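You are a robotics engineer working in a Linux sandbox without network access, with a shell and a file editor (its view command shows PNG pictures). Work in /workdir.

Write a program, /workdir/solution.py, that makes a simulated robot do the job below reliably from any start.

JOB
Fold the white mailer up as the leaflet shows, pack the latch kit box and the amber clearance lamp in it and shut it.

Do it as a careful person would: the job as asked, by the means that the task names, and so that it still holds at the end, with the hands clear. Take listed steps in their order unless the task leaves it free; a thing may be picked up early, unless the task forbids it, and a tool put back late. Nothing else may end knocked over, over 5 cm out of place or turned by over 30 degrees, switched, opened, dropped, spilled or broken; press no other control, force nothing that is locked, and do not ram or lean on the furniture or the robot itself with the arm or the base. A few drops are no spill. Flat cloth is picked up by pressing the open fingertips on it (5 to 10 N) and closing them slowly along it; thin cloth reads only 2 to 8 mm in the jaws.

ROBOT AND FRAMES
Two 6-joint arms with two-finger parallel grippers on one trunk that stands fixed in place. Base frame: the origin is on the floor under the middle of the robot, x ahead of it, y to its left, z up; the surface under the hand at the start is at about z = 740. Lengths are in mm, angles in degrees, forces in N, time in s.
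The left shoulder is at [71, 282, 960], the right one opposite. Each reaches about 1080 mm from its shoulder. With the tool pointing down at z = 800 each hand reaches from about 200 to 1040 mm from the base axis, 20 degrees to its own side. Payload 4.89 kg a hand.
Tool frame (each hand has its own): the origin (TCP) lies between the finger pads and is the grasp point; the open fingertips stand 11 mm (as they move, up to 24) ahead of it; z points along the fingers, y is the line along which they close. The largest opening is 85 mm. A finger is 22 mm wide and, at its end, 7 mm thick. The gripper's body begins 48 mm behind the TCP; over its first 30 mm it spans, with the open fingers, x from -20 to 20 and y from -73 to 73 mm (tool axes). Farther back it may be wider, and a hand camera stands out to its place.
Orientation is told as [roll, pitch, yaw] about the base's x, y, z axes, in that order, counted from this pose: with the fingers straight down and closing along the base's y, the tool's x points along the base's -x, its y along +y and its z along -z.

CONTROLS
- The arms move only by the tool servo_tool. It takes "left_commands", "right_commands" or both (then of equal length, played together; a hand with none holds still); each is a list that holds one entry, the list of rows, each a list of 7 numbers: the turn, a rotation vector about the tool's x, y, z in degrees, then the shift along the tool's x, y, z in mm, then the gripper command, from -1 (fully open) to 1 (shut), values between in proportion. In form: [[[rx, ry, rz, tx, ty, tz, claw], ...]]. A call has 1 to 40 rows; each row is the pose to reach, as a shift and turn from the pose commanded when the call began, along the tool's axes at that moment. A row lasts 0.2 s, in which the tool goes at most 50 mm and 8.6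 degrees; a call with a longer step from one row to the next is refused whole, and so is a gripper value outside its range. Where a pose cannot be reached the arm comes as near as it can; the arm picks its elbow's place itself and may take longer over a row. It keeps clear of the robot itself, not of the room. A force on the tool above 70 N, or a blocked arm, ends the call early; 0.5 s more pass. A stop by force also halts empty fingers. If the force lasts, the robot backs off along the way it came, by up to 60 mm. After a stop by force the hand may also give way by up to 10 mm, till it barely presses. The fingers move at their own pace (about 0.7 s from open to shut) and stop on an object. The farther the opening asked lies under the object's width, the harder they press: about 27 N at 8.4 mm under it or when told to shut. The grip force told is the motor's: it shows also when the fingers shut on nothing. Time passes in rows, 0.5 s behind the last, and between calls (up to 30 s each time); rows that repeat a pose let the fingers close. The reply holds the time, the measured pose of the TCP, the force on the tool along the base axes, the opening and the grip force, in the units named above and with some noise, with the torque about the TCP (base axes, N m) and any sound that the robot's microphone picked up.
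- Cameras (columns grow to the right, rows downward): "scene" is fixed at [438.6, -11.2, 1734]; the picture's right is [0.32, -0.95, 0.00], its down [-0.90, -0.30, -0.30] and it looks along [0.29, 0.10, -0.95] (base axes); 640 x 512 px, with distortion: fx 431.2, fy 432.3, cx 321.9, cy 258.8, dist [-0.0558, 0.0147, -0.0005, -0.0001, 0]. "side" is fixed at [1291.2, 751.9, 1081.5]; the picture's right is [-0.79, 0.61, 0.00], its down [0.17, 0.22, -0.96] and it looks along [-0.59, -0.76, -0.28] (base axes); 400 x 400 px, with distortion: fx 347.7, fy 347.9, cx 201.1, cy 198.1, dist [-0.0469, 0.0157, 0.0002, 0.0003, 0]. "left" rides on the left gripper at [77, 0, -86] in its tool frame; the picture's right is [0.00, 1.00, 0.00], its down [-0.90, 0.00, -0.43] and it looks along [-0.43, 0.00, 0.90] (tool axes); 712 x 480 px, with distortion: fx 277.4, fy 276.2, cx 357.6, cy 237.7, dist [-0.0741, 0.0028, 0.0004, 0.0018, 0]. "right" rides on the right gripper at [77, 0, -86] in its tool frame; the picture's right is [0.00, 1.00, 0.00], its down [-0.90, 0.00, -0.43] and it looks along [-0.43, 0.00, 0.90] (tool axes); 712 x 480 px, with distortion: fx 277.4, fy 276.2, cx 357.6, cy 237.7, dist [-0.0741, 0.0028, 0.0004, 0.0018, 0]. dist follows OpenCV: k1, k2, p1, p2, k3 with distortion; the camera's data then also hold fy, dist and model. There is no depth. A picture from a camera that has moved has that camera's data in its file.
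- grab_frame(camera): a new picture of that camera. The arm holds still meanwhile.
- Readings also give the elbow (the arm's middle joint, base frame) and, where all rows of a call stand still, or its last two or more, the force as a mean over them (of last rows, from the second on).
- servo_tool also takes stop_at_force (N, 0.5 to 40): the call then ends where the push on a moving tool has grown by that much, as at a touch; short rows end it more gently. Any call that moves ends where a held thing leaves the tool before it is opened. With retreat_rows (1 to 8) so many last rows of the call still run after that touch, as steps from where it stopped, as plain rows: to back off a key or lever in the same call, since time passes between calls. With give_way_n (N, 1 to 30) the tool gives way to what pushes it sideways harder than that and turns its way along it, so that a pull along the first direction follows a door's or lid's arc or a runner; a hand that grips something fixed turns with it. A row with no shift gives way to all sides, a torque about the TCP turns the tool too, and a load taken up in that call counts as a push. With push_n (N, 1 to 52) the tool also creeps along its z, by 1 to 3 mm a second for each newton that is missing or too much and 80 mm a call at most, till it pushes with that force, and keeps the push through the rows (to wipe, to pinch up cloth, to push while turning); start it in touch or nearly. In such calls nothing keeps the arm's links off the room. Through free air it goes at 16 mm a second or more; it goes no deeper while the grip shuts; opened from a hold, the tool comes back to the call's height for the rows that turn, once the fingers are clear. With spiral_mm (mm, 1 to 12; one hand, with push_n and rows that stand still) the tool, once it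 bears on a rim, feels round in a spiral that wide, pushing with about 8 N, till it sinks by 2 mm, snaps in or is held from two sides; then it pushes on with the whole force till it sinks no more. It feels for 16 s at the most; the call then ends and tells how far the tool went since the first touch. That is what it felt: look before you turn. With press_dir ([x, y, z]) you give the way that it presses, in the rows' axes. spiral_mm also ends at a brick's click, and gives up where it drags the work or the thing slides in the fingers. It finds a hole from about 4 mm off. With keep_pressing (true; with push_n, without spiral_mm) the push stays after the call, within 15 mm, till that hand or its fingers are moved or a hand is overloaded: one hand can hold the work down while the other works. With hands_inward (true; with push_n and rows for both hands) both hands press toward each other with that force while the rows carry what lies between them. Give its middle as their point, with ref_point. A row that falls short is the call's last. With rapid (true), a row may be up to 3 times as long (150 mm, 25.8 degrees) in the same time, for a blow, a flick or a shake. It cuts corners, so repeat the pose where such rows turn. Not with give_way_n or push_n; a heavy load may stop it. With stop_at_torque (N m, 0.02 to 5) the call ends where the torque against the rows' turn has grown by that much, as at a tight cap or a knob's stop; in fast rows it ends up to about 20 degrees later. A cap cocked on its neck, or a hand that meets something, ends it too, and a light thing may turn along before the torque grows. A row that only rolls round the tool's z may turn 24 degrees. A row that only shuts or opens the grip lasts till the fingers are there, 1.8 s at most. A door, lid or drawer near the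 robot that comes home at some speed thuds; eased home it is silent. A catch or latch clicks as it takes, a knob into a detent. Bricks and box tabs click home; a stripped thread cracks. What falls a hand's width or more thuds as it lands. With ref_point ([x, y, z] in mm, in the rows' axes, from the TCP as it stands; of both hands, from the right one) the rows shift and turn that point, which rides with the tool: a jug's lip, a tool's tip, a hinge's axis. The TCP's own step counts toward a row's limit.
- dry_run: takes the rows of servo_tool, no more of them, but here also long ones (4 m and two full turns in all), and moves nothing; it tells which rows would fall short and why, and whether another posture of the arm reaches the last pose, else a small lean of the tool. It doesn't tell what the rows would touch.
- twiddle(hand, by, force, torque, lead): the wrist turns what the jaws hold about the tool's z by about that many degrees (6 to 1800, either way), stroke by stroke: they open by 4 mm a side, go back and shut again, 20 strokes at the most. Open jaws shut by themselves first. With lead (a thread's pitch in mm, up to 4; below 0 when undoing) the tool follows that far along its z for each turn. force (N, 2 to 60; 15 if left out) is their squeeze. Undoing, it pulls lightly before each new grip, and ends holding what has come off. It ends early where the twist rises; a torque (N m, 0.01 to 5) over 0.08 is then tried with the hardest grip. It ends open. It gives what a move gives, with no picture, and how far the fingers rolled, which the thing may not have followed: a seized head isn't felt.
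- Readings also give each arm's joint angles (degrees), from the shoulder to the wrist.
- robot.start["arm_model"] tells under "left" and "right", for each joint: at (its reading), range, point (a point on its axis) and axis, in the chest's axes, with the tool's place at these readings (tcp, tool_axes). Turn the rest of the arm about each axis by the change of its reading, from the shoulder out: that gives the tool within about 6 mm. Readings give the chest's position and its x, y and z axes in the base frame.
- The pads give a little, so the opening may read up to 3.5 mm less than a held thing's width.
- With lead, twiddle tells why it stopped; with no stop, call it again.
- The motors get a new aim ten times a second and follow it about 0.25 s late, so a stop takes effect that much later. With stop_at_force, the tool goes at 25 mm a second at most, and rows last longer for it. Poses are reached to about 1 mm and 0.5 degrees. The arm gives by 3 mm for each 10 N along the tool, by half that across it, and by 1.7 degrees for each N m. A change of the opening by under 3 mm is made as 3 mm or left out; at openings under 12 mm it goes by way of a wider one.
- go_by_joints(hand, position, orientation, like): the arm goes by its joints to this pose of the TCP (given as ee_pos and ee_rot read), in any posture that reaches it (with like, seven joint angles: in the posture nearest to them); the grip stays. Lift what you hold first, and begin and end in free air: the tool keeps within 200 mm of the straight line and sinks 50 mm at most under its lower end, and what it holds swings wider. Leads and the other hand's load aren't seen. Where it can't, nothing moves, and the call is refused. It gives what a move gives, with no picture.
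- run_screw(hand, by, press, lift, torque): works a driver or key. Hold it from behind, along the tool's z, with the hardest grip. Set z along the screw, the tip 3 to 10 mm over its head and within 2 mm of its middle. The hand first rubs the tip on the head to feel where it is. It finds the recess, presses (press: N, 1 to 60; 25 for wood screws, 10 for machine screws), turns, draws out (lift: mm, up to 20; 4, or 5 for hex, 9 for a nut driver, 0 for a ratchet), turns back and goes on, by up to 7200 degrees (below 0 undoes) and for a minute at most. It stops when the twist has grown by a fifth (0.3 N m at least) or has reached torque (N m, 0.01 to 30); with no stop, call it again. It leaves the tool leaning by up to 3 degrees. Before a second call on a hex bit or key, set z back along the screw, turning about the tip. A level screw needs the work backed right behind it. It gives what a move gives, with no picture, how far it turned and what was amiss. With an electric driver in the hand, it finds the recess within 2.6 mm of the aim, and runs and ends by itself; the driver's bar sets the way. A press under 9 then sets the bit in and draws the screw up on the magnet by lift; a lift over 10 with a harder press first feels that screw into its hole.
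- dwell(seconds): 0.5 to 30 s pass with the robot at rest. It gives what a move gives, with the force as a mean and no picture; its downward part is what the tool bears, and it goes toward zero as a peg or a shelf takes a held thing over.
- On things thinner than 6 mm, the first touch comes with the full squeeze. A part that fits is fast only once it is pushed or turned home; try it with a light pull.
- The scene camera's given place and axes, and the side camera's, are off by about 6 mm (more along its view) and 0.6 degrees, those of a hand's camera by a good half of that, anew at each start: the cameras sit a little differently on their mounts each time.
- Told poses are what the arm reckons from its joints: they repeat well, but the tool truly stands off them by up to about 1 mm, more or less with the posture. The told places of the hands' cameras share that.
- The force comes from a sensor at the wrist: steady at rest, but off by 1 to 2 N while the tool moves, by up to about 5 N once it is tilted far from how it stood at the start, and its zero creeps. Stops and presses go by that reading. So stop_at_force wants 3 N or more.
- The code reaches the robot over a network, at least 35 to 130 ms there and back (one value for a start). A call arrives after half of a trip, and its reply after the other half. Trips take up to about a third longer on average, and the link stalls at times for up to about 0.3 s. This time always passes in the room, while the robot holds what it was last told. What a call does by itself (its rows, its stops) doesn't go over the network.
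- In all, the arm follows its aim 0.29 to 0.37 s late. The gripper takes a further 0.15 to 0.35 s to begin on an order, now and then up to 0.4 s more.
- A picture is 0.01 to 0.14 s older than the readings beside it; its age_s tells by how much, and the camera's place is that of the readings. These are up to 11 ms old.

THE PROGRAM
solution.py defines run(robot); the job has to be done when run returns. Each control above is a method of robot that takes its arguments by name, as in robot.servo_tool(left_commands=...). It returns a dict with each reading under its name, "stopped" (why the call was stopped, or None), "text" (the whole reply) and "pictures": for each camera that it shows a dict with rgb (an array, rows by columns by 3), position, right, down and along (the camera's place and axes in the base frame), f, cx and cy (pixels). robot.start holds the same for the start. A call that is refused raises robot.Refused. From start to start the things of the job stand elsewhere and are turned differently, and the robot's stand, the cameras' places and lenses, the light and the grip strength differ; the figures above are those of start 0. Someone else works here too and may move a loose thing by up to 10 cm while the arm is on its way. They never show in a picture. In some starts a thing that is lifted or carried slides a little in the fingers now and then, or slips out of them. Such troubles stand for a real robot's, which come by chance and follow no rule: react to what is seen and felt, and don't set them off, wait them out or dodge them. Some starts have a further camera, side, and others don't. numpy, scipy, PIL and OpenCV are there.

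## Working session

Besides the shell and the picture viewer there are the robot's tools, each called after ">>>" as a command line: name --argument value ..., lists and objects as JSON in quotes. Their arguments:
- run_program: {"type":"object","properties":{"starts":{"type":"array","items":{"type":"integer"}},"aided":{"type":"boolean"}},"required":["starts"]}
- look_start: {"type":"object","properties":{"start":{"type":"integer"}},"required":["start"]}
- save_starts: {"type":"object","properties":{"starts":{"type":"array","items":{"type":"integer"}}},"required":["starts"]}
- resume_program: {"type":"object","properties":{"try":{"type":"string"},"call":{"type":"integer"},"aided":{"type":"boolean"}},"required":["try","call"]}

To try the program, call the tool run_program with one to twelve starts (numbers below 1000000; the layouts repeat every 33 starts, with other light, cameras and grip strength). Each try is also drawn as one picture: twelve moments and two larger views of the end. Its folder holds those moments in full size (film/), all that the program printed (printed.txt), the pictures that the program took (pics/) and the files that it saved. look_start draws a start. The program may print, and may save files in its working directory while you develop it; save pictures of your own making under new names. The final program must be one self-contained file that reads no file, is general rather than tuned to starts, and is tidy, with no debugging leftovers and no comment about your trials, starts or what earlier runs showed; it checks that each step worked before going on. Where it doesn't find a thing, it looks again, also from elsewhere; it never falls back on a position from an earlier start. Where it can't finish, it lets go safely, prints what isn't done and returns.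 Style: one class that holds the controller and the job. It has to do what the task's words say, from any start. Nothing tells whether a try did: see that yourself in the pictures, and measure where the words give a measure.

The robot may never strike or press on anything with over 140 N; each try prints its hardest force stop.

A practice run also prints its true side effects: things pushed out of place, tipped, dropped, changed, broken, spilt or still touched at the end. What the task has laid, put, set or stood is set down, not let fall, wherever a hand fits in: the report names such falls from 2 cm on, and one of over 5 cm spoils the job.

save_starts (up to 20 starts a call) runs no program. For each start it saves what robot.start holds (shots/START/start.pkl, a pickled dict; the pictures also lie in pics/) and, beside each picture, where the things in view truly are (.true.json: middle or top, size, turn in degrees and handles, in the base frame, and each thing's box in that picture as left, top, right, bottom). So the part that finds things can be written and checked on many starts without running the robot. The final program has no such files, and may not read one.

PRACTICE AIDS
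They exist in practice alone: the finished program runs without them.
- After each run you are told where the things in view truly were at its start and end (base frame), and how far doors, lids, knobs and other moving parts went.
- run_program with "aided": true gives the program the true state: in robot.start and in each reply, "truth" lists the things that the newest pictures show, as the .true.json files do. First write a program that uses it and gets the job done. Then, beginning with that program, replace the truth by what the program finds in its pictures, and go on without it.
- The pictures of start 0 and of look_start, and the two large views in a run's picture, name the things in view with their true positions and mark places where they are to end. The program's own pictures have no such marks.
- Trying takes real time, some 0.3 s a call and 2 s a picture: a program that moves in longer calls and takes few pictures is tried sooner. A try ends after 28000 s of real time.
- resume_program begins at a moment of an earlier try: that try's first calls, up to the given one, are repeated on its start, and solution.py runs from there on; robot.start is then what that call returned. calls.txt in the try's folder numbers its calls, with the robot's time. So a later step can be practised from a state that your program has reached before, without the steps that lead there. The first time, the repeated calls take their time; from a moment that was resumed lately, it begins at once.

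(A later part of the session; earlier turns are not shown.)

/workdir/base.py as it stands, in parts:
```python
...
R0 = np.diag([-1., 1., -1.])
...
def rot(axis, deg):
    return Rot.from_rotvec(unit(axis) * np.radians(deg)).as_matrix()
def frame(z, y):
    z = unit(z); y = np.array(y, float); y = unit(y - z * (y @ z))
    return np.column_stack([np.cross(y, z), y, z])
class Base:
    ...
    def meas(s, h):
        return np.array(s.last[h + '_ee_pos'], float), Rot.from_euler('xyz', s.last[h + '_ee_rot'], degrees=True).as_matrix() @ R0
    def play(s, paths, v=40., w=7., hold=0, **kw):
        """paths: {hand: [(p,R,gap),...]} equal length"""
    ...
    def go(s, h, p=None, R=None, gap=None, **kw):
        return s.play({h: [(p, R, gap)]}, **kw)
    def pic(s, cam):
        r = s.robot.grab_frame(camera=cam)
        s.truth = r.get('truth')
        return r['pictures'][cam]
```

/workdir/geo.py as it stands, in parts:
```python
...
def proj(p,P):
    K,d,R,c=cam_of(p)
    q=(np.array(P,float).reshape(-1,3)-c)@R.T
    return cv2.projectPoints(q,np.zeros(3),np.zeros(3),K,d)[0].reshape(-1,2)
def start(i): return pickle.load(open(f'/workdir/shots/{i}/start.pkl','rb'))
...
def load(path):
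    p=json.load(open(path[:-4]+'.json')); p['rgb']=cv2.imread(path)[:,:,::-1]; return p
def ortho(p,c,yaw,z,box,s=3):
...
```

View /workdir/v/a.png

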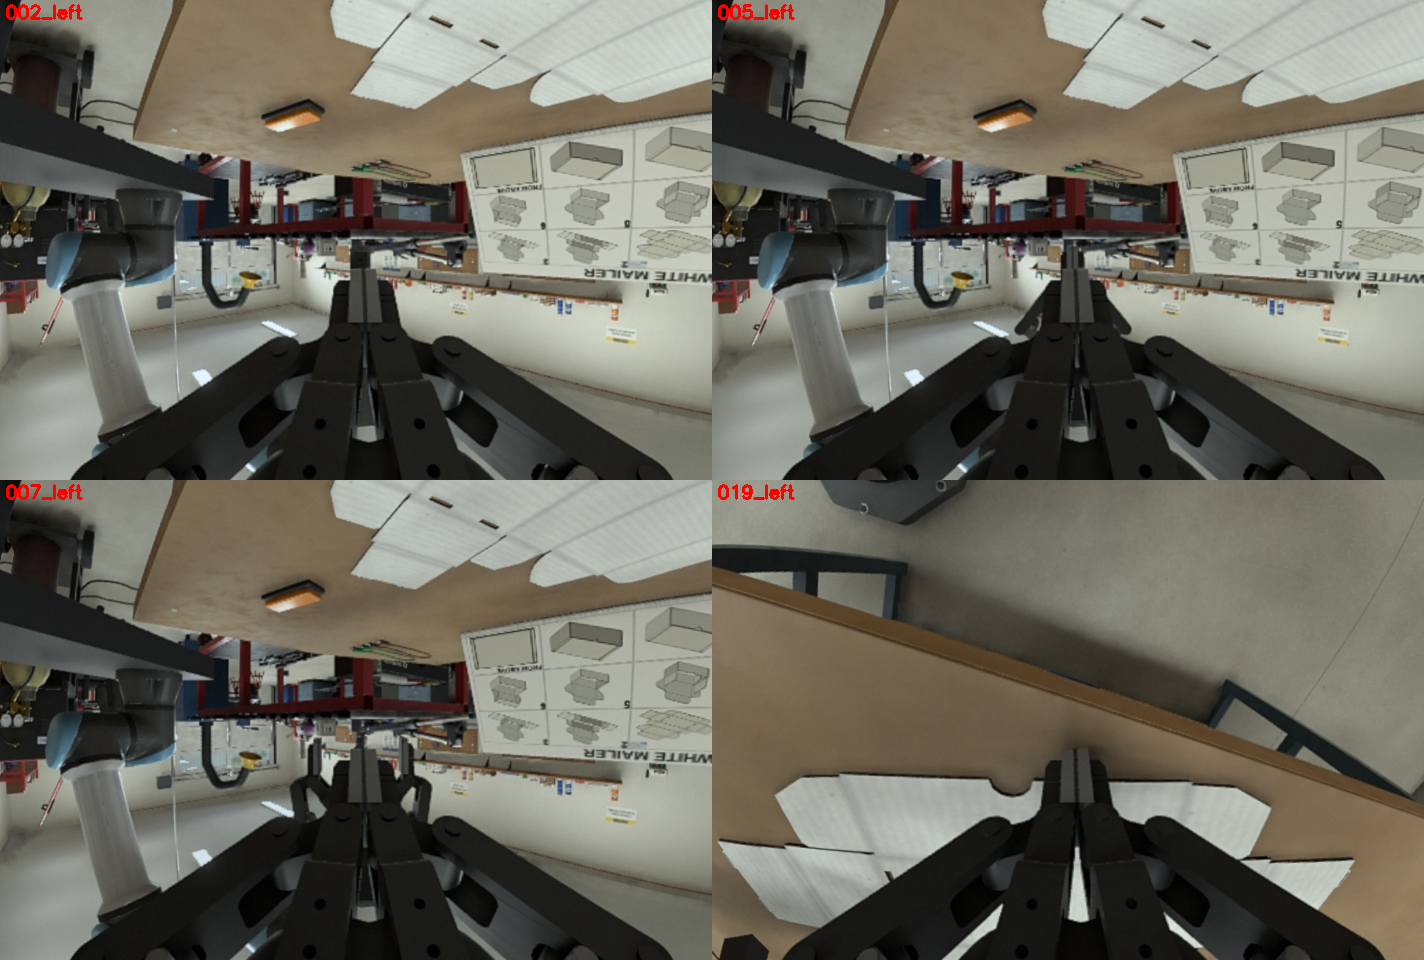

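```bash
cd /workdir; cat > exp.py <<'E'
def ang(s, cam='scene'):
    s.pic(cam)
    print('   ', {t['name'][13:]: t['now'] for t in s.truth if 'now' in t and abs(t['now'])>0.5}, [(t['centre'],t['yaw'],t['tilt']) for t in s.truth if t['name']=='white mailer'])
def run(robot):
    s = Base(robot)
    c = np.array([728,112,740.]); M = rot([0,0,1],-115.3); ex,ey,ez = M.T
    W = lambda x,y,z: c+M@np.array([x,y,z],float)
    def rep(t):
        l=s.last; print(t, (l['stopped'] or '')[:20], *[f"{M.T@(s.meas(h)[0]+s.meas(h)[1][:,2]*24-c)} F{M.T@np.array(l[h+'_force'])}" for h in ('left','right')], [x for x in l['text'].split('\n') if ':' not in x or 'sound' in x or 'reach' in x])
    s.play({'left':[([600,170,1060],frame([0,-1,-0.0],[1,0,0])@rot([0,1,0],25.5),85)],'right':[([600,-40,900],rot([0,0,1],-90)@R0,0)]}); rep('look'); print(s.meas('right'))
    s.pic('left')
    s.go('right',None,R0); s.pic('left')
    Rr = frame(-ez*np.cos(0.7)-ex*np.sin(0.7), -ey)
    Rl = frame(-ez, -ex)
    s.play({'left':[(W(-20,-130,120),Rl,0)],'right':[(W(30,20,100)-Rr[:,2]*24,Rr,0)]}); rep('pre')
    s.go('right',W(30,20,20)-Rr[:,2]*24); s.go('right',W(30,20,0)-Rr[:,2]*24,v=1.5,stop_at_force=5); rep('hold')
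    s.go('right',hold=4,push_n=30,keep_pressing=True,press_dir=list(Rr.T@-ez)); rep('press')
    x=20
    s.go('left',W(x,-133,34)); s.go('left',W(x,-133,20),v=1,stop_at_force=3); rep('touch')
    z0 = s.meas('left')[0][2]-740+0.6
    s.go('left',W(x,-133,z0),hold=2); rep('up')
    s.go('left',W(x,-122,z0),v=0.6,stop_at_force=4); rep('edge')
    y0 = (M.T@(s.meas('left')[0]-c))[1]
    s.go('left',W(x,y0+0.5,z0),v=1,hold=2); rep('preload')
    s.go('left',W(x,y0+0.7,z0+4),v=1,hold=2); rep('lift'); ang(s,'left')
    s.go('left',W(x,y0+2,z0+12),v=2,hold=2); rep('lift'); ang(s,'left')
    s.go('left',W(x,y0+7,z0+20),v=2,hold=2); rep('lift'); ang(s,'left')
    for y,z in ((y0+25,20),(y0+45,30),(-66,40)):
        s.go('left',W(x,y,z0+z),v=5,hold=2); rep('lift'); ang(s,'left')
    s.go('left',W(x,-130,z0+40),v=10,hold=2); rep('back'); ang(s,'left')
    robot.dwell(seconds=5); ang(s,'left')
E
cat base.py exp.py > solution.py
```

```text
(no output)
```

>>> run_program --starts '[0]' --aided true

```text
start 0: the program ran to its end; ended at 53 s after 29 calls; force stops 0; side effects: ml box is still touched; picture: runs/005_start0/film.png
truly, at the start (base frame, mm): white mailer middle [728.0, 112.0, 741.0], turned -115.0 degrees; latch kit box middle [972.0, 298.0, 749.0], turned -121.0 degrees; white mailer inside top [732.0, 110.0, 743.0], turned -115.0 degrees; amber clearance lamp middle [506.0, -120.0, 749.0], turned -150.0 degrees; white mailer right inner wall middle [645.0, -63.0, 741.0], turned to 0.0 degrees (shut 90.0, open 0.0); white mailer left front ear middle [701.0, 251.0, 741.0], turned to -0.0 degrees (shut 90.0, open 0.0); white mailer right wall top middle [660.0, -32.0, 741.0], turned to 0.0 degrees (shut 90.0, open 0.0); white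 mailer right outer wall middle [675.0, -1.0, 741.0], turned to -0.0 degrees (shut 90.0, open 0.0); white mailer right front ear middle [604.0, 45.0, 741.0], turned to -0.0 degrees (shut 90.0, open 0.0); white mailer left wall top middle [797.0, 257.0, 741.0], turned to 0.0 degrees (shut 90.0, open 0.0); white mailer left inner wall middle [812.0, 287.0, 741.0], turned to 0.0 degrees (shut 90.0, open 0.0); white mailer left outer wall middle [782.0, 225.0, 741.0], turned to -0.0 degrees (shut 90.0, open 0.0); white mailer front wall middle [651.0, 149.0, 741.0], turned to 0.0 degrees (shut 90.0, open 0.0); white mailer right back ear middle [756.0, -27.0, 741.0], turned to 0.0 degrees (shut 90.0, open 0.0); brown bullet plug middle [656.0, -372.0, 746.0], turned 45.0 degrees; brown bullet plug middle [634.0, -395.0, 746.0], turned 45.0 degrees
truly, at the end (base frame, mm): white mailer middle [729.0, 112.0, 741.0], turned -115.0 degrees; latch kit box middle [972.0, 298.0, 749.0], turned -121.0 degrees; white mailer inside top [732.0, 111.0, 743.0], turned -115.0 degrees; amber clearance lamp middle [506.0, -120.0, 749.0], turned -150.0 degrees; white mailer front wall middle [652.0, 149.0, 742.0], turned to 1.0 degrees (shut 90.0, open 0.0); white mailer back wall middle [806.0, 76.0, 741.0], turned to 0.0 degrees (shut 90.0, open 0.0); white mailer right outer wall middle [675.0, -1.0, 742.0], turned to 0.0 degrees (shut 90.0, open 0.0); white mailer right back ear middle [756.0, -26.0, 742.0], turned to 0.0 degrees (shut 90.0, open 0.0); white mailer right wall top middle [660.0, -32.0, 742.0], turned to -0.0 degrees (shut 90.0, open 0.0); white mailer right front ear middle [604.0, 46.0, 742.0], turned to 0.0 degrees (shut 90.0, open 0.0); white mailer right inner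 wall middle [646.0, -63.0, 742.0], turned to -0.0 degrees (shut 90.0, open 0.0); white mailer left front ear middle [702.0, 251.0, 742.0], turned to -0.0 degrees (shut 90.0, open 0.0); white mailer lid middle [882.0, 40.0, 742.0], turned to -0.0 degrees (shut 90.0, open 0.0); white mailer right lid wing middle [837.0, -55.0, 741.0], turned to 0.0 degrees (shut 90.0, open 0.0); white mailer left outer wall middle [782.0, 225.0, 741.0], turned to 0.0 degrees (shut 90.0, open 0.0); white mailer left back ear middle [854.0, 179.0, 742.0], turned to 0.0 degrees (shut 90.0, open 0.0)
truly, parts that move: white mailer right inner wall turns from 90 (shut) to 0 (open) degrees: 0 at the start, 0 to 0 on the way, -0 at the end; white mailer left front ear turns from 90 (shut) to 0 (open) degrees: -0 at the start, -0 to -0 on the way, -0 at the end; white mailer right wall top turns from 90 (shut) to 0 (open) degrees: 0 at the start, 0 to 0 on the way, -0 at the end; white mailer right outer wall turns from 90 (shut) to 0 (open) degrees: -0 at the start, -0 to -0 on the way, 0 at the end; white mailer right front ear turns from 90 (shut) to 0 (open) degrees: -0 at the start, -0 to -0 on the way, 0 at the end; white mailer left wall top turns from 90 (shut) to 0 (open) degrees: 0 at the start, 0 to 0 on the way, 0 at the end; white mailer left inner wall turns from 90 (shut) to 0 (open) degrees: 0 at the start, 0 to 0 on the way, 0 at the end; white mailer left outer wall turns from 90 (shut) to 0 (open) degrees: -0 at the start, -0 to -0 on the way, 0 at the end
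look  [  21.8 -131.4  310.1] F[ 0.4  1.1 -5.2] [191.7 -51.1 136.1] F[0.6 0.2 0.2] []
(array([599.9, -39.5, 900.1]), array([[-0.,  1.,  0.],
       [ 1.,  0.,  0.],
       [ 0.,  0., -1.]]))
pre  [ -20.2 -130.2   96.6] F[ 0.2 -0.2  0.2] [30.2 20.  99.9] F[ 1.2 -0.5  2. ] []
hold stopped in row 11 (r [ -20.2 -130.1   96.7] F[ 0.2 -0.5 -0.1] [30.  20.2  9.6] F[ 0.3 -0.5  3.4] []
press  [ -19.8 -130.7   96.8] F[ 0.1 -0.   0.3] [30.1 19.9  9.3] F[ 4.1 -4.6 28.8] []
touch stopped in row 14 (l [  19.4 -132.6   -0.2] F[ 0.3 -1.5  2.1] [29.9 19.9  9.2] F[ 5.4 -3.3 30.6] []
up  [  20.1 -133.1    0.9] F[-0.8 -1.1  0.1] [29.9 19.9  9.2] F[ 5.7 -3.6 30.5] []
edge stopped in row 15 (l [  20.2 -127.2    0.9] F[ 1.4 -2.5 -0.6] [29.9 20.   9.2] F[ 5.3 -3.3 30.5] []
preload  [  20.1 -127.2    0.8] F[ 0.2 -5.   0.3] [29.8 20.   9.2] F[ 5.3 -3.2 30.4] []
lift  [  20.1 -127.     3.8] F[-0.3 -4.7 -1.1] [29.8 20.1  9.2] F[ 5.4 -3.  30.6] []
    {'front wall': 2.7} [([729.0, 112.0, 741.0], -115.0, 0)]
lift  [  19.8 -125.4   12.3] F[-0.1 -0.7 -0.1] [29.8 20.1  9.2] F[ 5.3 -3.  30.8] []
    {'front wall': 1.1} [([729.0, 112.0, 741.0], -115.0, 0)]
lift  [  19.9 -120.5   20.1] F[-0.1 -0.4 -0.5] [29.8 20.1  9.2] F[ 5.  -3.2 30.5] []
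    {'front wall': 1.1} [([729.0, 112.0, 741.0], -115.0, 0)]
lift  [  20.2 -102.2   20.5] F[-0.2 -0.8  0.2] [29.7 20.2  9.2] F[ 4.8 -3.1 30.5] []
    {'front wall': 1.1} [([729.0, 112.0, 741.0], -115.0, 0)]
lift  [ 20.2 -82.5  30.7] F[-0.5 -0.4 -0.8] [29.7 20.2  9.2] F[ 5.  -3.2 30.1] []
    {'front wall': 1.1} [([729.0, 112.0, 741.0], -115.0, 0)]
lift  [ 19.9 -66.3  40.6] F[-0.8 -0.4  0.3] [29.6 20.1  9.2] F[ 5.1 -3.  30.4] []
    {'front wall': 1.1} [([729.0, 112.0, 741.0], -115.0, 0)]
back  [  20.7 -130.3   40.5] F[-0.1  0.  -0.5] [29.6 20.1  9.2] F[ 5.  -3.2 30.3] []
    {'front wall': 1.1} [([729.0, 112.0, 741.0], -115.0, 0)]
    {'front wall': 1.0} [([729.0, 112.0, 741.0], -115.0, 0)]
```

```bash
cd /workdir; python3 -c "
from geo import *
import glob
fs=sorted(glob.glob('runs/005_start0/pics/*left.png'))[1:3]
out=[]
for f in fs:
    p=load(f); s=3
    X,Z=np.meshgrid(np.arange(-120,120,1/s),np.arange(270,-40,-1/s))
    P=np.stack([600+X,X*0-39.5,900+Z],-1).reshape(-1,3)
    uv=proj(p,P).reshape(*X.shape,2).astype('f4')
    im=cv2.remap(np.ascontiguousarray(p['rgb'][:,:,::-1]),uv[...,0],uv[...,1],cv2.INTER_CUBIC)
    im=(255*(im/255.)**0.6).astype('u1')
    for x in range(-120,120,20): cv2.line(im,((x+120)*s,0),((x+120)*s,2000),(255,150,0),1); cv2.putText(im,str(x),((x+120)*s+2,12),0,.4,(0,0,255))
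    for y in range(-40,270,20): cv2.line(im,(0,(270-y)*s),(2000,(270-y)*s),(255,150,0),1); cv2.putText(im,str(y),(2,(270-y)*s-2),0,.4,(0,0,255))
    out.append(im); print(p['position'])
cv2.imwrite('v/a.png',np.hstack(out))
"
```

```text
[599.3, 280.4, 1027.6]
[599.2, 280.5, 1027.6]
```

View /workdir/v/a.png

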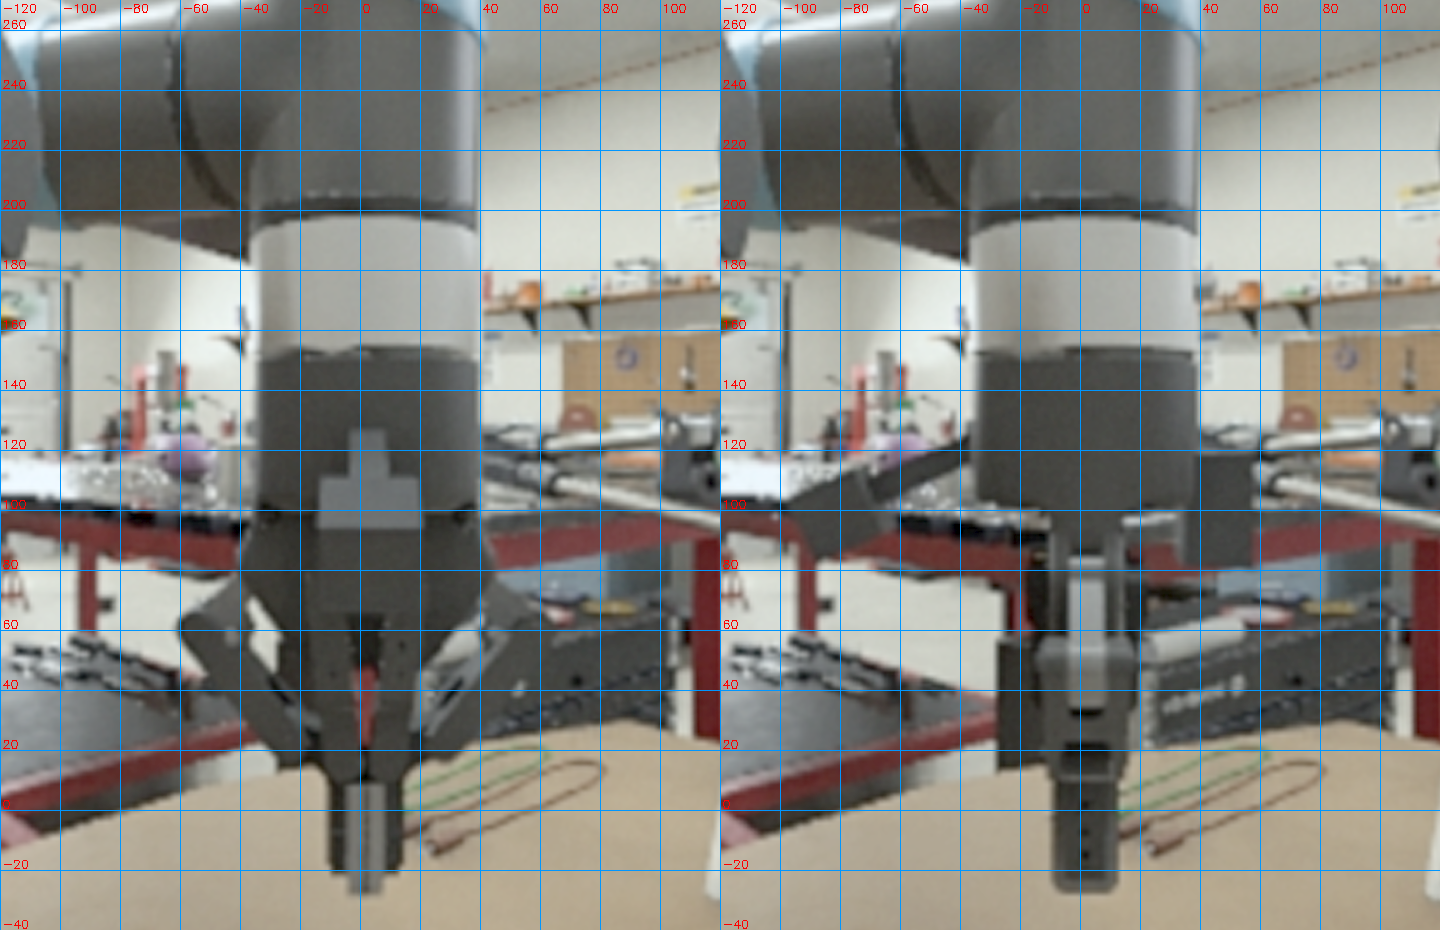

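```bash
cd /workdir; cat > exp.py <<'E'
def ang(s, cam='scene'):
    s.pic(cam)
    print('   ', {t['name'][13:]: t['now'] for t in s.truth if 'now' in t and abs(t['now'])>0.5}, [(t['centre'],t['yaw'],t['tilt']) for t in s.truth if t['name']=='white mailer'])
def run(robot):
    s = Base(robot)
    c = np.array([728,112,740.]); M = rot([0,0,1],-115.3); ex,ey,ez = M.T
    W = lambda x,y,z: c+M@np.array([x,y,z],float)
    def rep(t):
        l=s.last; print(t, (l['stopped'] or '')[:20], *[f"{M.T@(s.meas(h)[0]+s.meas(h)[1][:,2]*24-c)} F{M.T@np.array(l[h+'_force'])}" for h in ('left',)], [x for x in l['text'].split('\n') if ':' not in x or 'sound' in x or 'reach' in x])
    Rr = frame(-ez*np.cos(0.7)-ex*np.sin(0.7), -ey)
    Rl = frame(-ez, ey)
    s.play({'left':[(W(-20,-130,120),Rl,0)],'right':[(W(30,30,100)-Rr[:,2]*24,Rr,0)]}); rep('pre')
    s.go('right',W(30,30,20)-Rr[:,2]*24); s.go('right',W(30,30,0)-Rr[:,2]*24,v=1.5,stop_at_force=5); rep('hold')
    s.go('right',hold=4,push_n=30,keep_pressing=True,press_dir=list(Rr.T@-ez)); rep('press')
    x=22
    s.go('left',W(x,-130,34)); s.go('left',W(x,-130,20),v=1,stop_at_force=3); rep('touch')
    z0 = s.meas('left')[0][2]-740+0.3
    s.go('left',W(x,-130,z0),hold=2); rep('up')
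    s.go('left',W(x,-118,z0),v=0.6,stop_at_force=4); rep('edge')
    y0 = (M.T@(s.meas('left')[0]-c))[1]
    s.go('left',W(x,y0+1.2,z0),v=1,hold=2); rep('preload')
    arc=lambda a:(W(x,y0+1.2+63*(1-np.cos(np.radians(a))),z0+63*np.sin(np.radians(a))),None,None)
    for a in (4,8,16,24,32,40):
        s.play({'left':[arc(a-2),arc(a)]},hold=2); rep(f'arc {a}'); ang(s)
    s.go('left',W(x,-135,z0+40),v=10,hold=2); rep('back'); ang(s)
    robot.dwell(seconds=5); ang(s)
    Rl = frame(-ez*np.cos(0.9)+ey*np.sin(0.9), ey)
    T=lambda y,z: W(x-40,y,z)-Rl[:,2]*24
    s.go('left',T(-140,40),Rl); s.go('left',T(-135,7))
    for a in (45,70,90,110,130):
        r=45; ar=np.radians(a); 
        s.go('left',T(-110,7),v=10)
        path=[(T(-54-r*np.cos(b)-7*np.sin(b),1.4+max(5.6,r*np.sin(b)-7*np.cos(b))),None,None) for b in np.radians(np.linspace(15,a,8))]
        s.play({'left':path},hold=3); rep(f'fold {a}'); ang(s)
        s.play({'left':path[::-1]+[(T(-135,7),None,None)]},hold=3); rep('back'); ang(s)
    robot.dwell(seconds=20); ang(s)
E
cat base.py exp.py > solution.py
```

```text
(no output)
```

>>> run_program --starts '[0]' --aided true

```text
start 0: the program ran to its end; ended at 106 s after 54 calls; force stops 0; side effects: ml box is still touched; picture: runs/006_start0/film.png
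truly, at the start (base frame, mm): white mailer middle [728.0, 112.0, 741.0], turned -115.0 degrees; latch kit box middle [972.0, 298.0, 749.0], turned -121.0 degrees; white mailer inside top [732.0, 110.0, 743.0], turned -115.0 degrees; amber clearance lamp middle [506.0, -120.0, 749.0], turned -150.0 degrees; white mailer right inner wall middle [645.0, -63.0, 741.0], turned to 0.0 degrees (shut 90.0, open 0.0); white mailer left front ear middle [701.0, 251.0, 741.0], turned to -0.0 degrees (shut 90.0, open 0.0); white mailer right wall top middle [660.0, -32.0, 741.0], turned to 0.0 degrees (shut 90.0, open 0.0); white mailer right outer wall middle [675.0, -1.0, 741.0], turned to -0.0 degrees (shut 90.0, open 0.0); white mailer right front ear middle [604.0, 45.0, 741.0], turned to -0.0 degrees (shut 90.0, open 0.0); white mailer left wall top middle [797.0, 257.0, 741.0], turned to 0.0 degrees (shut 90.0, open 0.0); white mailer left inner wall middle [812.0, 287.0, 741.0], turned to 0.0 degrees (shut 90.0, open 0.0); white mailer left outer wall middle [782.0, 225.0, 741.0], turned to -0.0 degrees (shut 90.0, open 0.0); white mailer front wall middle [651.0, 149.0, 741.0], turned to 0.0 degrees (shut 90.0, open 0.0); white mailer right back ear middle [756.0, -27.0, 741.0], turned to 0.0 degrees (shut 90.0, open 0.0); brown bullet plug middle [656.0, -372.0, 746.0], turned 45.0 degrees; brown bullet plug middle [634.0, -395.0, 746.0], turned 45.0 degrees
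truly, at the end (base frame, mm): white mailer middle [731.0, 112.0, 741.0], turned -116.0 degrees; latch kit box middle [972.0, 298.0, 749.0], turned -121.0 degrees; white mailer inside top [734.0, 110.0, 743.0], turned -116.0 degrees; amber clearance lamp middle [506.0, -120.0, 749.0], turned -150.0 degrees; white mailer front wall middle [654.0, 149.0, 742.0], turned to -0.0 degrees (shut 90.0, open 0.0); white mailer back wall middle [808.0, 74.0, 741.0], turned to 0.0 degrees (shut 90.0, open 0.0); white mailer right outer wall middle [676.0, -1.0, 742.0], turned to 0.0 degrees (shut 90.0, open 0.0); white mailer right back ear middle [757.0, -27.0, 742.0], turned to 0.1 degrees (shut 90.0, open 0.0); white mailer right wall top middle [661.0, -32.0, 742.0], turned to -0.0 degrees (shut 90.0, open 0.0); white mailer left front ear middle [704.0, 251.0, 742.0], turned to 0.1 degrees (shut 90.0, open 0.0); white mailer right front ear middle [605.0, 46.0, 742.0], turned to 0.1 degrees (shut 90.0, open 0.0); white mailer lid middle [883.0, 38.0, 742.0], turned to -0.0 degrees (shut 90.0, open 0.0); white mailer right inner wall middle [646.0, -63.0, 742.0], turned to -0.0 degrees (shut 90.0, open 0.0); white mailer right lid wing middle [837.0, -57.0, 742.0], turned to 0.0 degrees (shut 90.0, open 0.0); white mailer left back ear middle [856.0, 177.0, 742.0], turned to 0.0 degrees (shut 90.0, open 0.0); white mailer left outer wall middle [785.0, 224.0, 742.0], turned to 0.2 degrees (shut 90.0, open 0.0)
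truly, parts that move: white mailer right inner wall turns from 90 (shut) to 0 (open) degrees: 0 at the start, 0 to 0 on the way, -0 at the end; white mailer left front ear turns from 90 (shut) to 0 (open) degrees: -0 at the start, -0 to 0.1 on the way, 0.1 at the end; white mailer right wall top turns from 90 (shut) to 0 (open) degrees: 0 at the start, 0 to 0 on the way, -0 at the end; white mailer right outer wall turns from 90 (shut) to 0 (open) degrees: -0 at the start, -0 to -0 on the way, 0 at the end; white mailer right front ear turns from 90 (shut) to 0 (open) degrees: -0 at the start, -0 to 0.1 on the way, 0.1 at the end; white mailer left wall top turns from 90 (shut) to 0 (open) degrees: 0 at the start, 0 to 0 on the way, -0 at the end; white mailer left inner wall turns from 90 (shut) to 0 (open) degrees: 0 at the start, 0 to 0 on the way, 0 at the end; white mailer left outer wall turns from 90 (shut) to 0 (open) degrees: -0 at the start, -0 to 0.2 on the way, 0.2 at the end
pre  [ -20.  -129.6   96.1] F[ 0.3 -0.7  0.2] []
hold stopped in row 12 (r [ -20.3 -130.    96. ] F[ 0.3 -1.1 -0.1] []
press  [ -20.  -130.6   96.7] F[ 0.2 -1.   0.1] []
touch stopped in row 13 (l [  20.8 -130.1   -0.1] F[ 0.8 -0.8  2.4] []
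up  [  22.  -129.8    0.3] F[-0.3 -0.3  0.7] []
edge stopped in row 18 (l [  22.2 -122.1    0.3] F[ 1.1 -2.9 -0.4] []
preload  [  22.1 -121.8    0.2] F[ 1.4 -5.3  1.2] []
arc 4  [  22.3 -121.6    3.7] F[ 0.7 -5.2 -1.4] []
    {'front wall': 3.5} [([729.0, 112.0, 741.0], -115.0, 0)]
arc 8  [  21.8 -121.3    8.1] F[-0.2 -3.6 -1.3] []
    {'front wall': 6.8} [([729.0, 112.0, 741.0], -115.0, 0)]
arc 16  [  22.2 -118.1   17.3] F[ 0.8 -0.5 -0.7] []
    {} [([729.0, 112.0, 741.0], -115.0, 0)]
arc 24  [  22.  -115.1   25.9] F[-0.4  0.1 -0.2] []
    {} [([729.0, 112.0, 741.0], -115.0, 0)]
arc 32  [  22.3 -110.8   33.8] F[ 0.  -0.8 -0.6] []
    {} [([729.0, 112.0, 741.0], -115.0, 0)]
arc 40  [  22.4 -106.    40.6] F[-0.1 -0.6 -0.4] []
    {} [([729.0, 112.0, 741.0], -115.0, 0)]
back  [  21.9 -134.8   40.2] F[-0.3 -0.4  0.1] []
    {} [([729.0, 112.0, 741.0], -115.0, 0)]
    {} [([729.0, 112.0, 741.0], -115.0, 0)]
fold 45  [-17.6 -90.3  28.3] F[-1.1 -2.2 -3.9] []
    {} [([729.0, 112.0, 741.0], -116.0, 0)]
back  [ -17.7 -134.6    6.8] F[-1.4 -1.9 -3.8] []
    {} [([729.0, 112.0, 741.0], -116.0, 0)]
fold 70  [-17.6 -76.1  41.3] F[-1.3 -1.5 -4. ] []
    {} [([730.0, 112.0, 741.0], -116.0, 0)]
back  [ -17.8 -135.4    7. ] F[-0.9 -1.8 -3.4] []
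    {} [([730.0, 112.0, 741.0], -116.0, 0)]
fold 90  [-17.7 -60.8  46.3] F[-0.8 -1.9 -3.8] []
    {} [([730.0, 112.0, 741.0], -116.0, 0)]
back  [ -18.2 -135.2    6.8] F[-1.1 -1.6 -4. ] []
    {} [([730.0, 112.0, 741.0], -116.0, 0)]
fold 110  [-18.  -45.6  45.9] F[-1.4 -1.9 -4.7] []
    {} [([730.0, 112.0, 741.0], -116.0, 0)]
back  [ -17.6 -134.9    7.1] F[-0.7 -1.2 -4.2] []
    {} [([730.0, 112.0, 741.0], -116.0, 0)]
fold 130  [-17.7 -30.9  40.4] F[-1.4 -2.2 -3.4] []
    {} [([731.0, 112.0, 741.0], -116.0, 0)]
back  [ -17.5 -134.7    7.2] F[-1.6 -2.2 -4.1] []
    {} [([731.0, 112.0, 741.0], -116.0, 0)]
    {} [([731.0, 112.0, 741.0], -116.0, 0)]
```

```bash
cd /workdir; python3 - <<'E'
t=open('exp.py').read()
a=t.index("    s.go('left',W(x,y0+1.2"); b=t.index("    s.go('left',W(x,-135,z0+40)")
t=t[:a]+'''    s.go('left',W(x,y0+2.2,z0),v=1,hold=2); rep('preload')
    arc=lambda a:(W(x,y0+2.2+0.06*a+63*(1-np.cos(np.radians(a))),z0+63*np.sin(np.radians(a))),None,None)
    for a in (12,24,36,48):
        s.play({'left':[arc(a-8),arc(a-4),arc(a)]},hold=2); rep(f'arc {a}'); ang(s)
'''+t[b:]
t=t.replace("    robot.dwell(seconds=20); ang(s)\n","    robot.dwell(seconds=20); ang(s)\n").replace("(45,70,90,110,130)","(70,90,110,130,150)")
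open('exp.py','w').write(t)
E
cat base.py exp.py > solution.py
```

```text
(no output)
```

>>> run_program --starts '[0]' --aided true

```text
start 0: the program ran to its end; ended at 104 s after 50 calls; force stops 0; side effects: ml box is still touched; ml box front is still touched; picture: runs/007_start0/film.png
truly, at the start (base frame, mm): white mailer middle [728.0, 112.0, 741.0], turned -115.0 degrees; latch kit box middle [972.0, 298.0, 749.0], turned -121.0 degrees; white mailer inside top [732.0, 110.0, 743.0], turned -115.0 degrees; amber clearance lamp middle [506.0, -120.0, 749.0], turned -150.0 degrees; white mailer right inner wall middle [645.0, -63.0, 741.0], turned to 0.0 degrees (shut 90.0, open 0.0); white mailer left front ear middle [701.0, 251.0, 741.0], turned to -0.0 degrees (shut 90.0, open 0.0); white mailer right wall top middle [660.0, -32.0, 741.0], turned to 0.0 degrees (shut 90.0, open 0.0); white mailer right outer wall middle [675.0, -1.0, 741.0], turned to -0.0 degrees (shut 90.0, open 0.0); white mailer right front ear middle [604.0, 45.0, 741.0], turned to -0.0 degrees (shut 90.0, open 0.0); white mailer left wall top middle [797.0, 257.0, 741.0], turned to 0.0 degrees (shut 90.0, open 0.0); white mailer left inner wall middle [812.0, 287.0, 741.0], turned to 0.0 degrees (shut 90.0, open 0.0); white mailer left outer wall middle [782.0, 225.0, 741.0], turned to -0.0 degrees (shut 90.0, open 0.0); white mailer front wall middle [651.0, 149.0, 741.0], turned to 0.0 degrees (shut 90.0, open 0.0); white mailer right back ear middle [756.0, -27.0, 741.0], turned to 0.0 degrees (shut 90.0, open 0.0); brown bullet plug middle [656.0, -372.0, 746.0], turned 45.0 degrees; brown bullet plug middle [634.0, -395.0, 746.0],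 turned 45.0 degrees
truly, at the end (base frame, mm): white mailer middle [731.0, 112.0, 741.0], turned -116.0 degrees; latch kit box middle [972.0, 298.0, 749.0], turned -121.0 degrees; white mailer inside top [734.0, 110.0, 743.0], turned -116.0 degrees; amber clearance lamp middle [506.0, -120.0, 749.0], turned -150.0 degrees; white mailer back wall middle [808.0, 74.0, 742.0], turned to 0.1 degrees (shut 90.0, open 0.0); white mailer front wall middle [701.0, 126.0, 765.0], turned to 131.0 degrees (shut 90.0, open 0.0); white mailer right outer wall middle [676.0, -1.0, 742.0], turned to 0.0 degrees (shut 90.0, open 0.0); white mailer right back ear middle [757.0, -27.0, 742.0], turned to 0.1 degrees (shut 90.0, open 0.0); white mailer right front ear middle [650.0, 24.0, 764.0], turned to -1.1 degrees (shut 90.0, open 0.0); white mailer right wall top middle [661.0, -32.0, 742.0], turned to -0.0 degrees (shut 90.0, open 0.0); white mailer lid middle [883.0, 37.0, 742.0], turned to -0.1 degrees (shut 90.0, open 0.0); white mailer right inner wall middle [646.0, -63.0, 742.0], turned to -0.0 degrees (shut 90.0, open 0.0); white mailer right lid wing middle [837.0, -57.0, 742.0], turned to 0.0 degrees (shut 90.0, open 0.0); white mailer left front ear middle [749.0, 229.0, 764.0], turned to -1.1 degrees (shut 90.0, open 0.0); white mailer left back ear middle [856.0, 177.0, 742.0], turned to 0.0 degrees (shut 90.0, open 0.0); white mailer left outer wall middle [785.0, 224.0, 742.0], turned to 0.1 degrees (shut 90.0, open 0.0)
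truly, parts that move: white mailer right inner wall turns from 90 (shut) to 0 (open) degrees: 0 at the start, 0 to 0 on the way, -0 at the end; white mailer left front ear turns from 90 (shut) to 0 (open) degrees: -0 at the start, -3.3 to -0 on the way, -1.1 at the end; white mailer right wall top turns from 90 (shut) to 0 (open) degrees: 0 at the start, 0 to 0 on the way, -0 at the end; white mailer right outer wall turns from 90 (shut) to 0 (open) degrees: -0 at the start, -0 to 0.1 on the way, 0 at the end; white mailer right front ear turns from 90 (shut) to 0 (open) degrees: -0 at the start, -3.3 to -0 on the way, -1.1 at the end; white mailer left wall top turns from 90 (shut) to 0 (open) degrees: 0 at the start, 0 to 0 on the way, -0 at the end; white mailer left inner wall turns from 90 (shut) to 0 (open) degrees: 0 at the start, 0 to 0 on the way, 0 at the end; white mailer left outer wall turns from 90 (shut) to 0 (open) degrees: -0 at the start, -0 to 0.1 on the way, 0.1 at the end
pre  [ -20.2 -129.6   95.8] F[-0.2 -0.7  0. ] []
hold stopped in row 12 (r [ -20.  -129.9   96. ] F[-0.2 -0.8  0.1] []
press  [ -19.7 -130.5   96.6] F[-0.2 -0.8 -0.1] []
touch stopped in row 14 (l [  22.  -129.8   -0.1] F[-0.6  0.1  2.4] []
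up  [  21.6 -129.7    0.4] F[ 0.1 -0.5  0.6] []
edge stopped in row 19 (l [  21.8 -122.1    0. ] F[ 0.7 -2.5  1.7] []
preload  [  21.7 -121.5    0.3] F[-1.1 -6.3  0.1] []
arc 12  [  21.6 -119.9   12. ] F[-1.  -7.5 -2. ] []
    {'front wall': 11.1} [([729.0, 112.0, 741.0], -115.0, 0)]
arc 24  [  21.3 -115.5   24.8] F[-0.6 -8.9 -1.3] []
    {'front wall': 23.1} [([729.0, 112.0, 741.0], -115.0, 0)]
arc 36  [  21.6 -108.2   37.3] F[-1.4 -8.   0.4] []
    {'front wall': 36.0} [([730.0, 112.0, 741.0], -115.0, 0)]
arc 48  [ 21.7 -98.2  48. ] F[-0.6 -7.9  2.8] []
    {'front wall': 48.6} [([730.0, 112.0, 741.0], -115.0, 0)]
back  [  21.5 -134.9   40.5] F[-0.1 -0.3  0. ] []
    {'front wall': 20.7} [([730.0, 112.0, 741.0], -115.0, 0)]
    {'front wall': 20.7} [([730.0, 112.0, 741.0], -115.0, 0)]
fold 70  [-18.6 -76.1  41.7] F[-1.  -4.6 -7.1] []
    {'front wall': 68.5} [([730.0, 112.0, 741.0], -115.0, 0)]
back  [ -17.3 -134.6    7.5] F[-1.  -1.7 -3.6] []
    {'front wall': 33.8} [([730.0, 112.0, 741.0], -115.0, 0)]
fold 90  [-18.  -61.6  47. ] F[-1.8 -4.7 -6.8] []
    {'front wall': 84.1} [([730.0, 112.0, 741.0], -115.0, 0)]
back  [ -18.4 -135.2    7.5] F[-0.8 -1.7 -4. ] []
    {'front wall': 42.5} [([730.0, 112.0, 741.0], -115.0, 0)]
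fold 110  [-18.2 -46.6  46.9] F[-1.6 -6.  -5.2] []
    {'front wall': 100.9} [([730.0, 112.0, 741.0], -115.0, 0)]
back  [ -18.  -134.6    7.6] F[-1.2 -2.  -4.7] []
    {'front wall': 51.9} [([730.0, 112.0, 741.0], -115.0, 0)]
fold 130  [-18.3 -30.9  41.2] F[-1.  -5.4 -3.9] []
    {'front wall': 120.0} [([730.0, 112.0, 741.0], -115.0, 0)]
back  [ -18.  -135.     7.5] F[-1.4 -1.5 -3.2] []
    {'front wall': 62.5} [([730.0, 112.0, 741.0], -115.0, 0)]
fold 150  [-18.2 -19.8  33.1] F[-0.8 -9.1  0.5] []
    {'front wall': 136.3, 'right front ear': -3.3, 'left front ear': -3.3} [([731.0, 112.0, 741.0], -116.0, 0)]
back  [ -18.2 -134.8    6.8] F[-0.8 -2.  -3.6] []
    {'front wall': 131.1, 'right front ear': -1.1, 'left front ear': -1.1} [([731.0, 112.0, 741.0], -116.0, 0)]
    {'front wall': 131.0, 'right front ear': -1.1, 'left front ear': -1.1} [([731.0, 112.0, 741.0], -116.0, 0)]
```

```bash
cd /workdir; cat > exp.py <<'E'
def ang(s, cam='scene'):
    s.pic(cam)
    print('   ', {t['name'][13:]: t['now'] for t in s.truth if 'now' in t and abs(t['now'])>0.5}, [(t['centre'],t['yaw'],t['tilt']) for t in s.truth if t['name']=='white mailer'])
def run(robot):
    s = Base(robot)
    c = np.array([728,112,740.]); M = rot([0,0,1],-115.3); ex,ey,ez = M.T
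    W = lambda x,y,z: c+M@np.array([x,y,z],float)
    def rep(t):
        l=s.last; print(t, (l['stopped'] or '')[:20], *[f"{M.T@(s.meas(h)[0]+s.meas(h)[1][:,2]*24-c)} F{M.T@np.array(l[h+'_force'])}" for h in ('left',)], [x for x in l['text'].split('\n') if ':' not in x or 'sound' in x or 'reach' in x])
    Rr = frame(-ez*np.cos(0.7)-ex*np.sin(0.7), -ey)
    Rl = frame(-ez, ey)
    s.play({'left':[(W(-20,-130,120),Rl,0)],'right':[(W(30,90,100)-Rr[:,2]*24,Rr,0)]})
    s.go('right',W(30,90,20)-Rr[:,2]*24); s.go('right',W(30,90,0)-Rr[:,2]*24,v=1.5,stop_at_force=5)
    s.go('right',hold=4,push_n=30,keep_pressing=True,press_dir=list(Rr.T@-ez))
    x=22
    s.go('left',W(x,-130,34)); s.go('left',W(x,-130,20),v=1,stop_at_force=3)
    z0 = s.meas('left')[0][2]-740+0.3
    s.go('left',W(x,-130,z0),hold=2)
    s.go('left',W(x,-118,z0),v=0.6,stop_at_force=4)
    y0 = (M.T@(s.meas('left')[0]-c))[1]
    s.go('left',W(x,y0+2.2,z0),v=1,hold=2); rep('preload')
    arc=lambda a:(W(x,y0+2.2+0.06*a+63*(1-np.cos(np.radians(a))),z0+63*np.sin(np.radians(a))),None,None)
    s.play({'left':[arc(a) for a in range(4,49,4)]},hold=2)
    s.go('left',W(x,-135,z0+40),v=10,hold=2); rep('back'); ang(s)
    Rl = frame(-ez*np.cos(0.9)+ey*np.sin(0.9), ey)
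    T=lambda y,z: W(x-40,y,z)-Rl[:,2]*24
    s.go('left',T(-140,40),Rl); s.go('left',T(-135,7)); s.go('left',T(-110,7),v=10)
    def pose(b,r=45):
        tl=np.radians(np.interp(b,[90,150],[51,0])); R=frame(-ez*np.cos(tl)+ey*np.sin(tl), ey); b=np.radians(b)
        return W(x-40,-53-r*np.cos(b)-5*np.sin(b),1.4+max(5.6,r*np.sin(b)-5*np.cos(b)))-R[:,2]*24,R,None
    P=lambda a,b:[pose(k) for k in np.linspace(a,b,2+int(abs(a-b)/12))]
    s.play({'left':P(15,40)})
    for a,wait in ((120,0),(120,0),(120,25),(140,0),(155,0),(170,0),(180,0)):
        s.play({'left':P(40,a)},hold=3); rep(f'fold {a}'); ang(s)
        if wait: s.last=robot.dwell(seconds=wait); rep('waited')
        s.play({'left':P(a,40)},hold=3); rep('back'); ang(s)
E
cat base.py exp.py > solution.py
```

```text
(no output)
```

>>> run_program --starts '[0]' --aided true

```text
start 0: the program ran to its end; ended at 121 s after 45 calls; force stops 0; side effects: ml box back is still touched; picture: runs/008_start0/film.png
truly, at the start (base frame, mm): white mailer middle [728.0, 112.0, 741.0], turned -115.0 degrees; latch kit box middle [972.0, 298.0, 749.0], turned -121.0 degrees; white mailer inside top [732.0, 110.0, 743.0], turned -115.0 degrees; amber clearance lamp middle [506.0, -120.0, 749.0], turned -150.0 degrees; white mailer right inner wall middle [645.0, -63.0, 741.0], turned to 0.0 degrees (shut 90.0, open 0.0); white mailer left front ear middle [701.0, 251.0, 741.0], turned to -0.0 degrees (shut 90.0, open 0.0); white mailer right wall top middle [660.0, -32.0, 741.0], turned to 0.0 degrees (shut 90.0, open 0.0); white mailer right outer wall middle [675.0, -1.0, 741.0], turned to -0.0 degrees (shut 90.0, open 0.0); white mailer right front ear middle [604.0, 45.0, 741.0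], turned to -0.0 degrees (shut 90.0, open 0.0); white mailer left wall top middle [797.0, 257.0, 741.0], turned to 0.0 degrees (shut 90.0, open 0.0); white mailer left inner wall middle [812.0, 287.0, 741.0], turned to 0.0 degrees (shut 90.0, open 0.0); white mailer left outer wall middle [782.0, 225.0, 741.0], turned to -0.0 degrees (shut 90.0, open 0.0); white mailer front wall middle [651.0, 149.0, 741.0], turned to 0.0 degrees (shut 90.0, open 0.0); white mailer right back ear middle [756.0, -27.0, 741.0], turned to 0.0 degrees (shut 90.0, open 0.0); brown bullet plug middle [656.0, -372.0, 746.0], turned 45.0 degrees; brown bullet plug middle [634.0, -395.0, 746.0], turned 45.0 degrees
truly, at the end (base frame, mm): white mailer middle [752.0, 111.0, 747.0], turned -123.0 degrees; latch kit box middle [972.0, 298.0, 749.0], turned -121.0 degrees; white mailer inside top [755.0, 108.0, 748.0], turned -123.0 degrees; amber clearance lamp middle [506.0, -120.0, 749.0], turned -150.0 degrees; white mailer back wall middle [823.0, 63.0, 741.0], turned to 5.6 degrees (shut 90.0, open 0.0); white mailer right back ear middle [759.0, -31.0, 742.0], turned to 0.5 degrees (shut 90.0, open 0.0); white mailer front wall middle [706.0, 140.0, 783.0], turned to 83.8 degrees (shut 90.0, open 0.0); white mailer lid middle [893.0, 17.0, 742.0], turned to 0.2 degrees (shut 90.0, open 0.0); white mailer right lid wing middle [835.0, -71.0, 742.0], turned to 0.3 degrees (shut 90.0, open 0.0); white mailer right outer wall middle [683.0, 6.0, 747.0], turned to 1.0 degrees (shut 90.0, open 0.0); white mailer right front ear middle [641.0, 47.0, 782.0], turned to -6.8 degrees (shut 90.0, open 0.0); white mailer right wall top middle [663.0, -23.0, 748.0], turned to -0.0 degrees (shut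 90.0, open 0.0); white mailer left front ear middle [767.0, 237.0, 782.0], turned to -6.8 degrees (shut 90.0, open 0.0); white mailer left back ear middle [884.0, 159.0, 742.0], turned to 0.1 degrees (shut 90.0, open 0.0); white mailer right inner wall middle [645.0, -51.0, 748.0], turned to -0.0 degrees (shut 90.0, open 0.0); white mailer tuck flap middle [960.0, -27.0, 742.0], turned to -0.0 degrees (shut 90.0, open 0.0)
truly, parts that move: white mailer right inner wall turns from 90 (shut) to 0 (open) degrees: 0 at the start, 0 to 0 on the way, -0 at the end; white mailer left front ear turns from 90 (shut) to 0 (open) degrees: -0 at the start, -17.7 to -0 on the way, -6.8 at the end; white mailer right wall top turns from 90 (shut) to 0 (open) degrees: 0 at the start, 0 to 0 on the way, -0 at the end; white mailer right outer wall turns from 90 (shut) to 0 (open) degrees: -0 at the start, -0 to 3.6 on the way, 1 at the end; white mailer right front ear turns from 90 (shut) to 0 (open) degrees: -0 at the start, -17.7 to -0 on the way, -6.8 at the end; white mailer left wall top turns from 90 (shut) to 0 (open) degrees: 0 at the start, 0 to 0 on the way, 0 at the end; white mailer left inner wall turns from 90 (shut) to 0 (open) degrees: 0 at the start, 0 to 0 on the way, 0 at the end; white mailer left outer wall turns from 90 (shut) to 0 (open) degrees: -0 at the start, -0 to 2.8 on the way, 0 at the end
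 -4.6 -24.9  11.3] []
    {'front wall': 64.2, 'back wall': 28.3, 'left front ear': -1.0, 'right outer wall': 3.5, 'right front ear': -2.3, 'left outer wall': 2.4} [([743.0, 110.0, 767.0], -118.0, 28)]
back  [-18.3 -89.8  25.6] F[-1.  -1.7 -3.7] []
    {'front wall': 33.8, 'back wall': 10.7, 'left front ear': -0.8, 'right outer wall': 2.5, 'right front ear': -1.3, 'left outer wall': 2.1} [([738.0, 112.0, 752.0], -118.0, 11)]
fold 120  [-18.7 -39.9  47. ] F[ -3.4 -24.2  10.5] []
    {'front wall': 64.5, 'back wall': 28.1, 'left front ear': -1.1, 'right outer wall': 3.5, 'right front ear': -2.3, 'left outer wall': 2.4} [([744.0, 110.0, 767.0], -118.0, 28)]
waited  [-19.5 -38.8  46.4] F[ -4.2 -18.9   8.1] []
back  [-18.  -89.8  25.6] F[-1.3 -2.1 -3.6] []
    {'front wall': 36.1, 'back wall': 11.2, 'left front ear': -0.8, 'right outer wall': 2.5, 'right front ear': -1.3, 'left outer wall': 2.2} [([740.0, 112.0, 752.0], -119.0, 11)]
fold 140  [-23.1 -29.8  38.5] F[-13.7 -31.4  13. ] []
    {'front wall': 123.1, 'back wall': 21.8, 'left front ear': -3.2, 'right outer wall': 3.4, 'right front ear': -4.3, 'left outer wall': 2.8} [([753.0, 108.0, 761.0], -123.0, 22)]
back  [-17.8 -89.6  26.2] F[-1.3 -1.8 -4.3] []
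    {'back wall': 11.2, 'front wall': 65.5, 'right outer wall': 2.4} [([751.0, 110.0, 752.0], -123.0, 11)]
fold 155  [-18.1 -17.4  25.7] F[ -0.6 -10.    4.1] []
    {'front wall': 137.9, 'back wall': 4.6, 'left front ear': -4.0, 'right outer wall': 1.3, 'right front ear': -4.1, 'left outer wall': 0.9} [([750.0, 110.0, 746.0], -123.0, 5)]
back  [-18.3 -90.   26.1] F[-1.4 -1.4 -4. ] []
    {'back wall': 9.1, 'front wall': 74.3, 'right outer wall': 1.6, 'right front ear': -1.4, 'left front ear': -1.1} [([751.0, 110.0, 750.0], -123.0, 9)]
fold 170  [-18.8 -14.9  17.7] F[ -2.7 -21.9  12.6] []
    {'front wall': 143.4, 'left front ear': -12.4, 'right front ear': -12.4} [([751.0, 110.0, 741.0], -123.0, 0)]
back  [-18.3 -89.5  25.9] F[-1.  -1.6 -3.8] []
    {'back wall': 6.3, 'front wall': 80.4, 'right outer wall': 1.1, 'right front ear': -2.2, 'left front ear': -2.2} [([752.0, 110.0, 747.0], -123.0, 6)]
fold 180  [-17.2 -11.7  18. ] F[  2.9 -22.   27.7] []
    {'front wall': 145.9, 'left front ear': -17.7, 'right front ear': -17.7} [([751.0, 111.0, 741.0], -123.0, 0)]
back  [-18. -90.  26.] F[-0.9 -1.8 -4.2] []
    {'back wall': 5.6, 'front wall': 83.8, 'right outer wall': 1.0, 'right front ear': -6.8, 'left front ear': -6.8} [([752.0, 111.0, 747.0], -123.0, 6)]
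```

```bash
cd /workdir; python3 -c "
from geo import *
box=(250,1400,-600,700); s=0.8
acc=[];ims=[]
for i in range(33):
    p=start(i)['pictures']['scene']
    im=ortho(p,(0,0),0,740,box,s); ims.append(im)
def grid(im):
    for x in range(300,1400,100): cv2.line(im,(int((x-box[0])*s),0),(int((x-box[0])*s),2000),(255,150,0),1); cv2.putText(im,str(x),(int((x-box[0])*s)+2,12),0,.4,(0,0,255))
    for y in range(-500,700,100): cv2.line(im,(0,int((box[3]-y)*s)),(2000,int((box[3]-y)*s)),(255,150,0),1); cv2.putText(im,str(y),(2,int((box[3]-y)*s)-2),0,.4,(0,0,255))
    return im
A=np.array(ims)
cv2.imwrite('v/a.png',np.hstack([grid(np.median(A,0).astype('u1')),grid(A.mean(0).astype('u1'))]))
"
```

```text
(no output)
```

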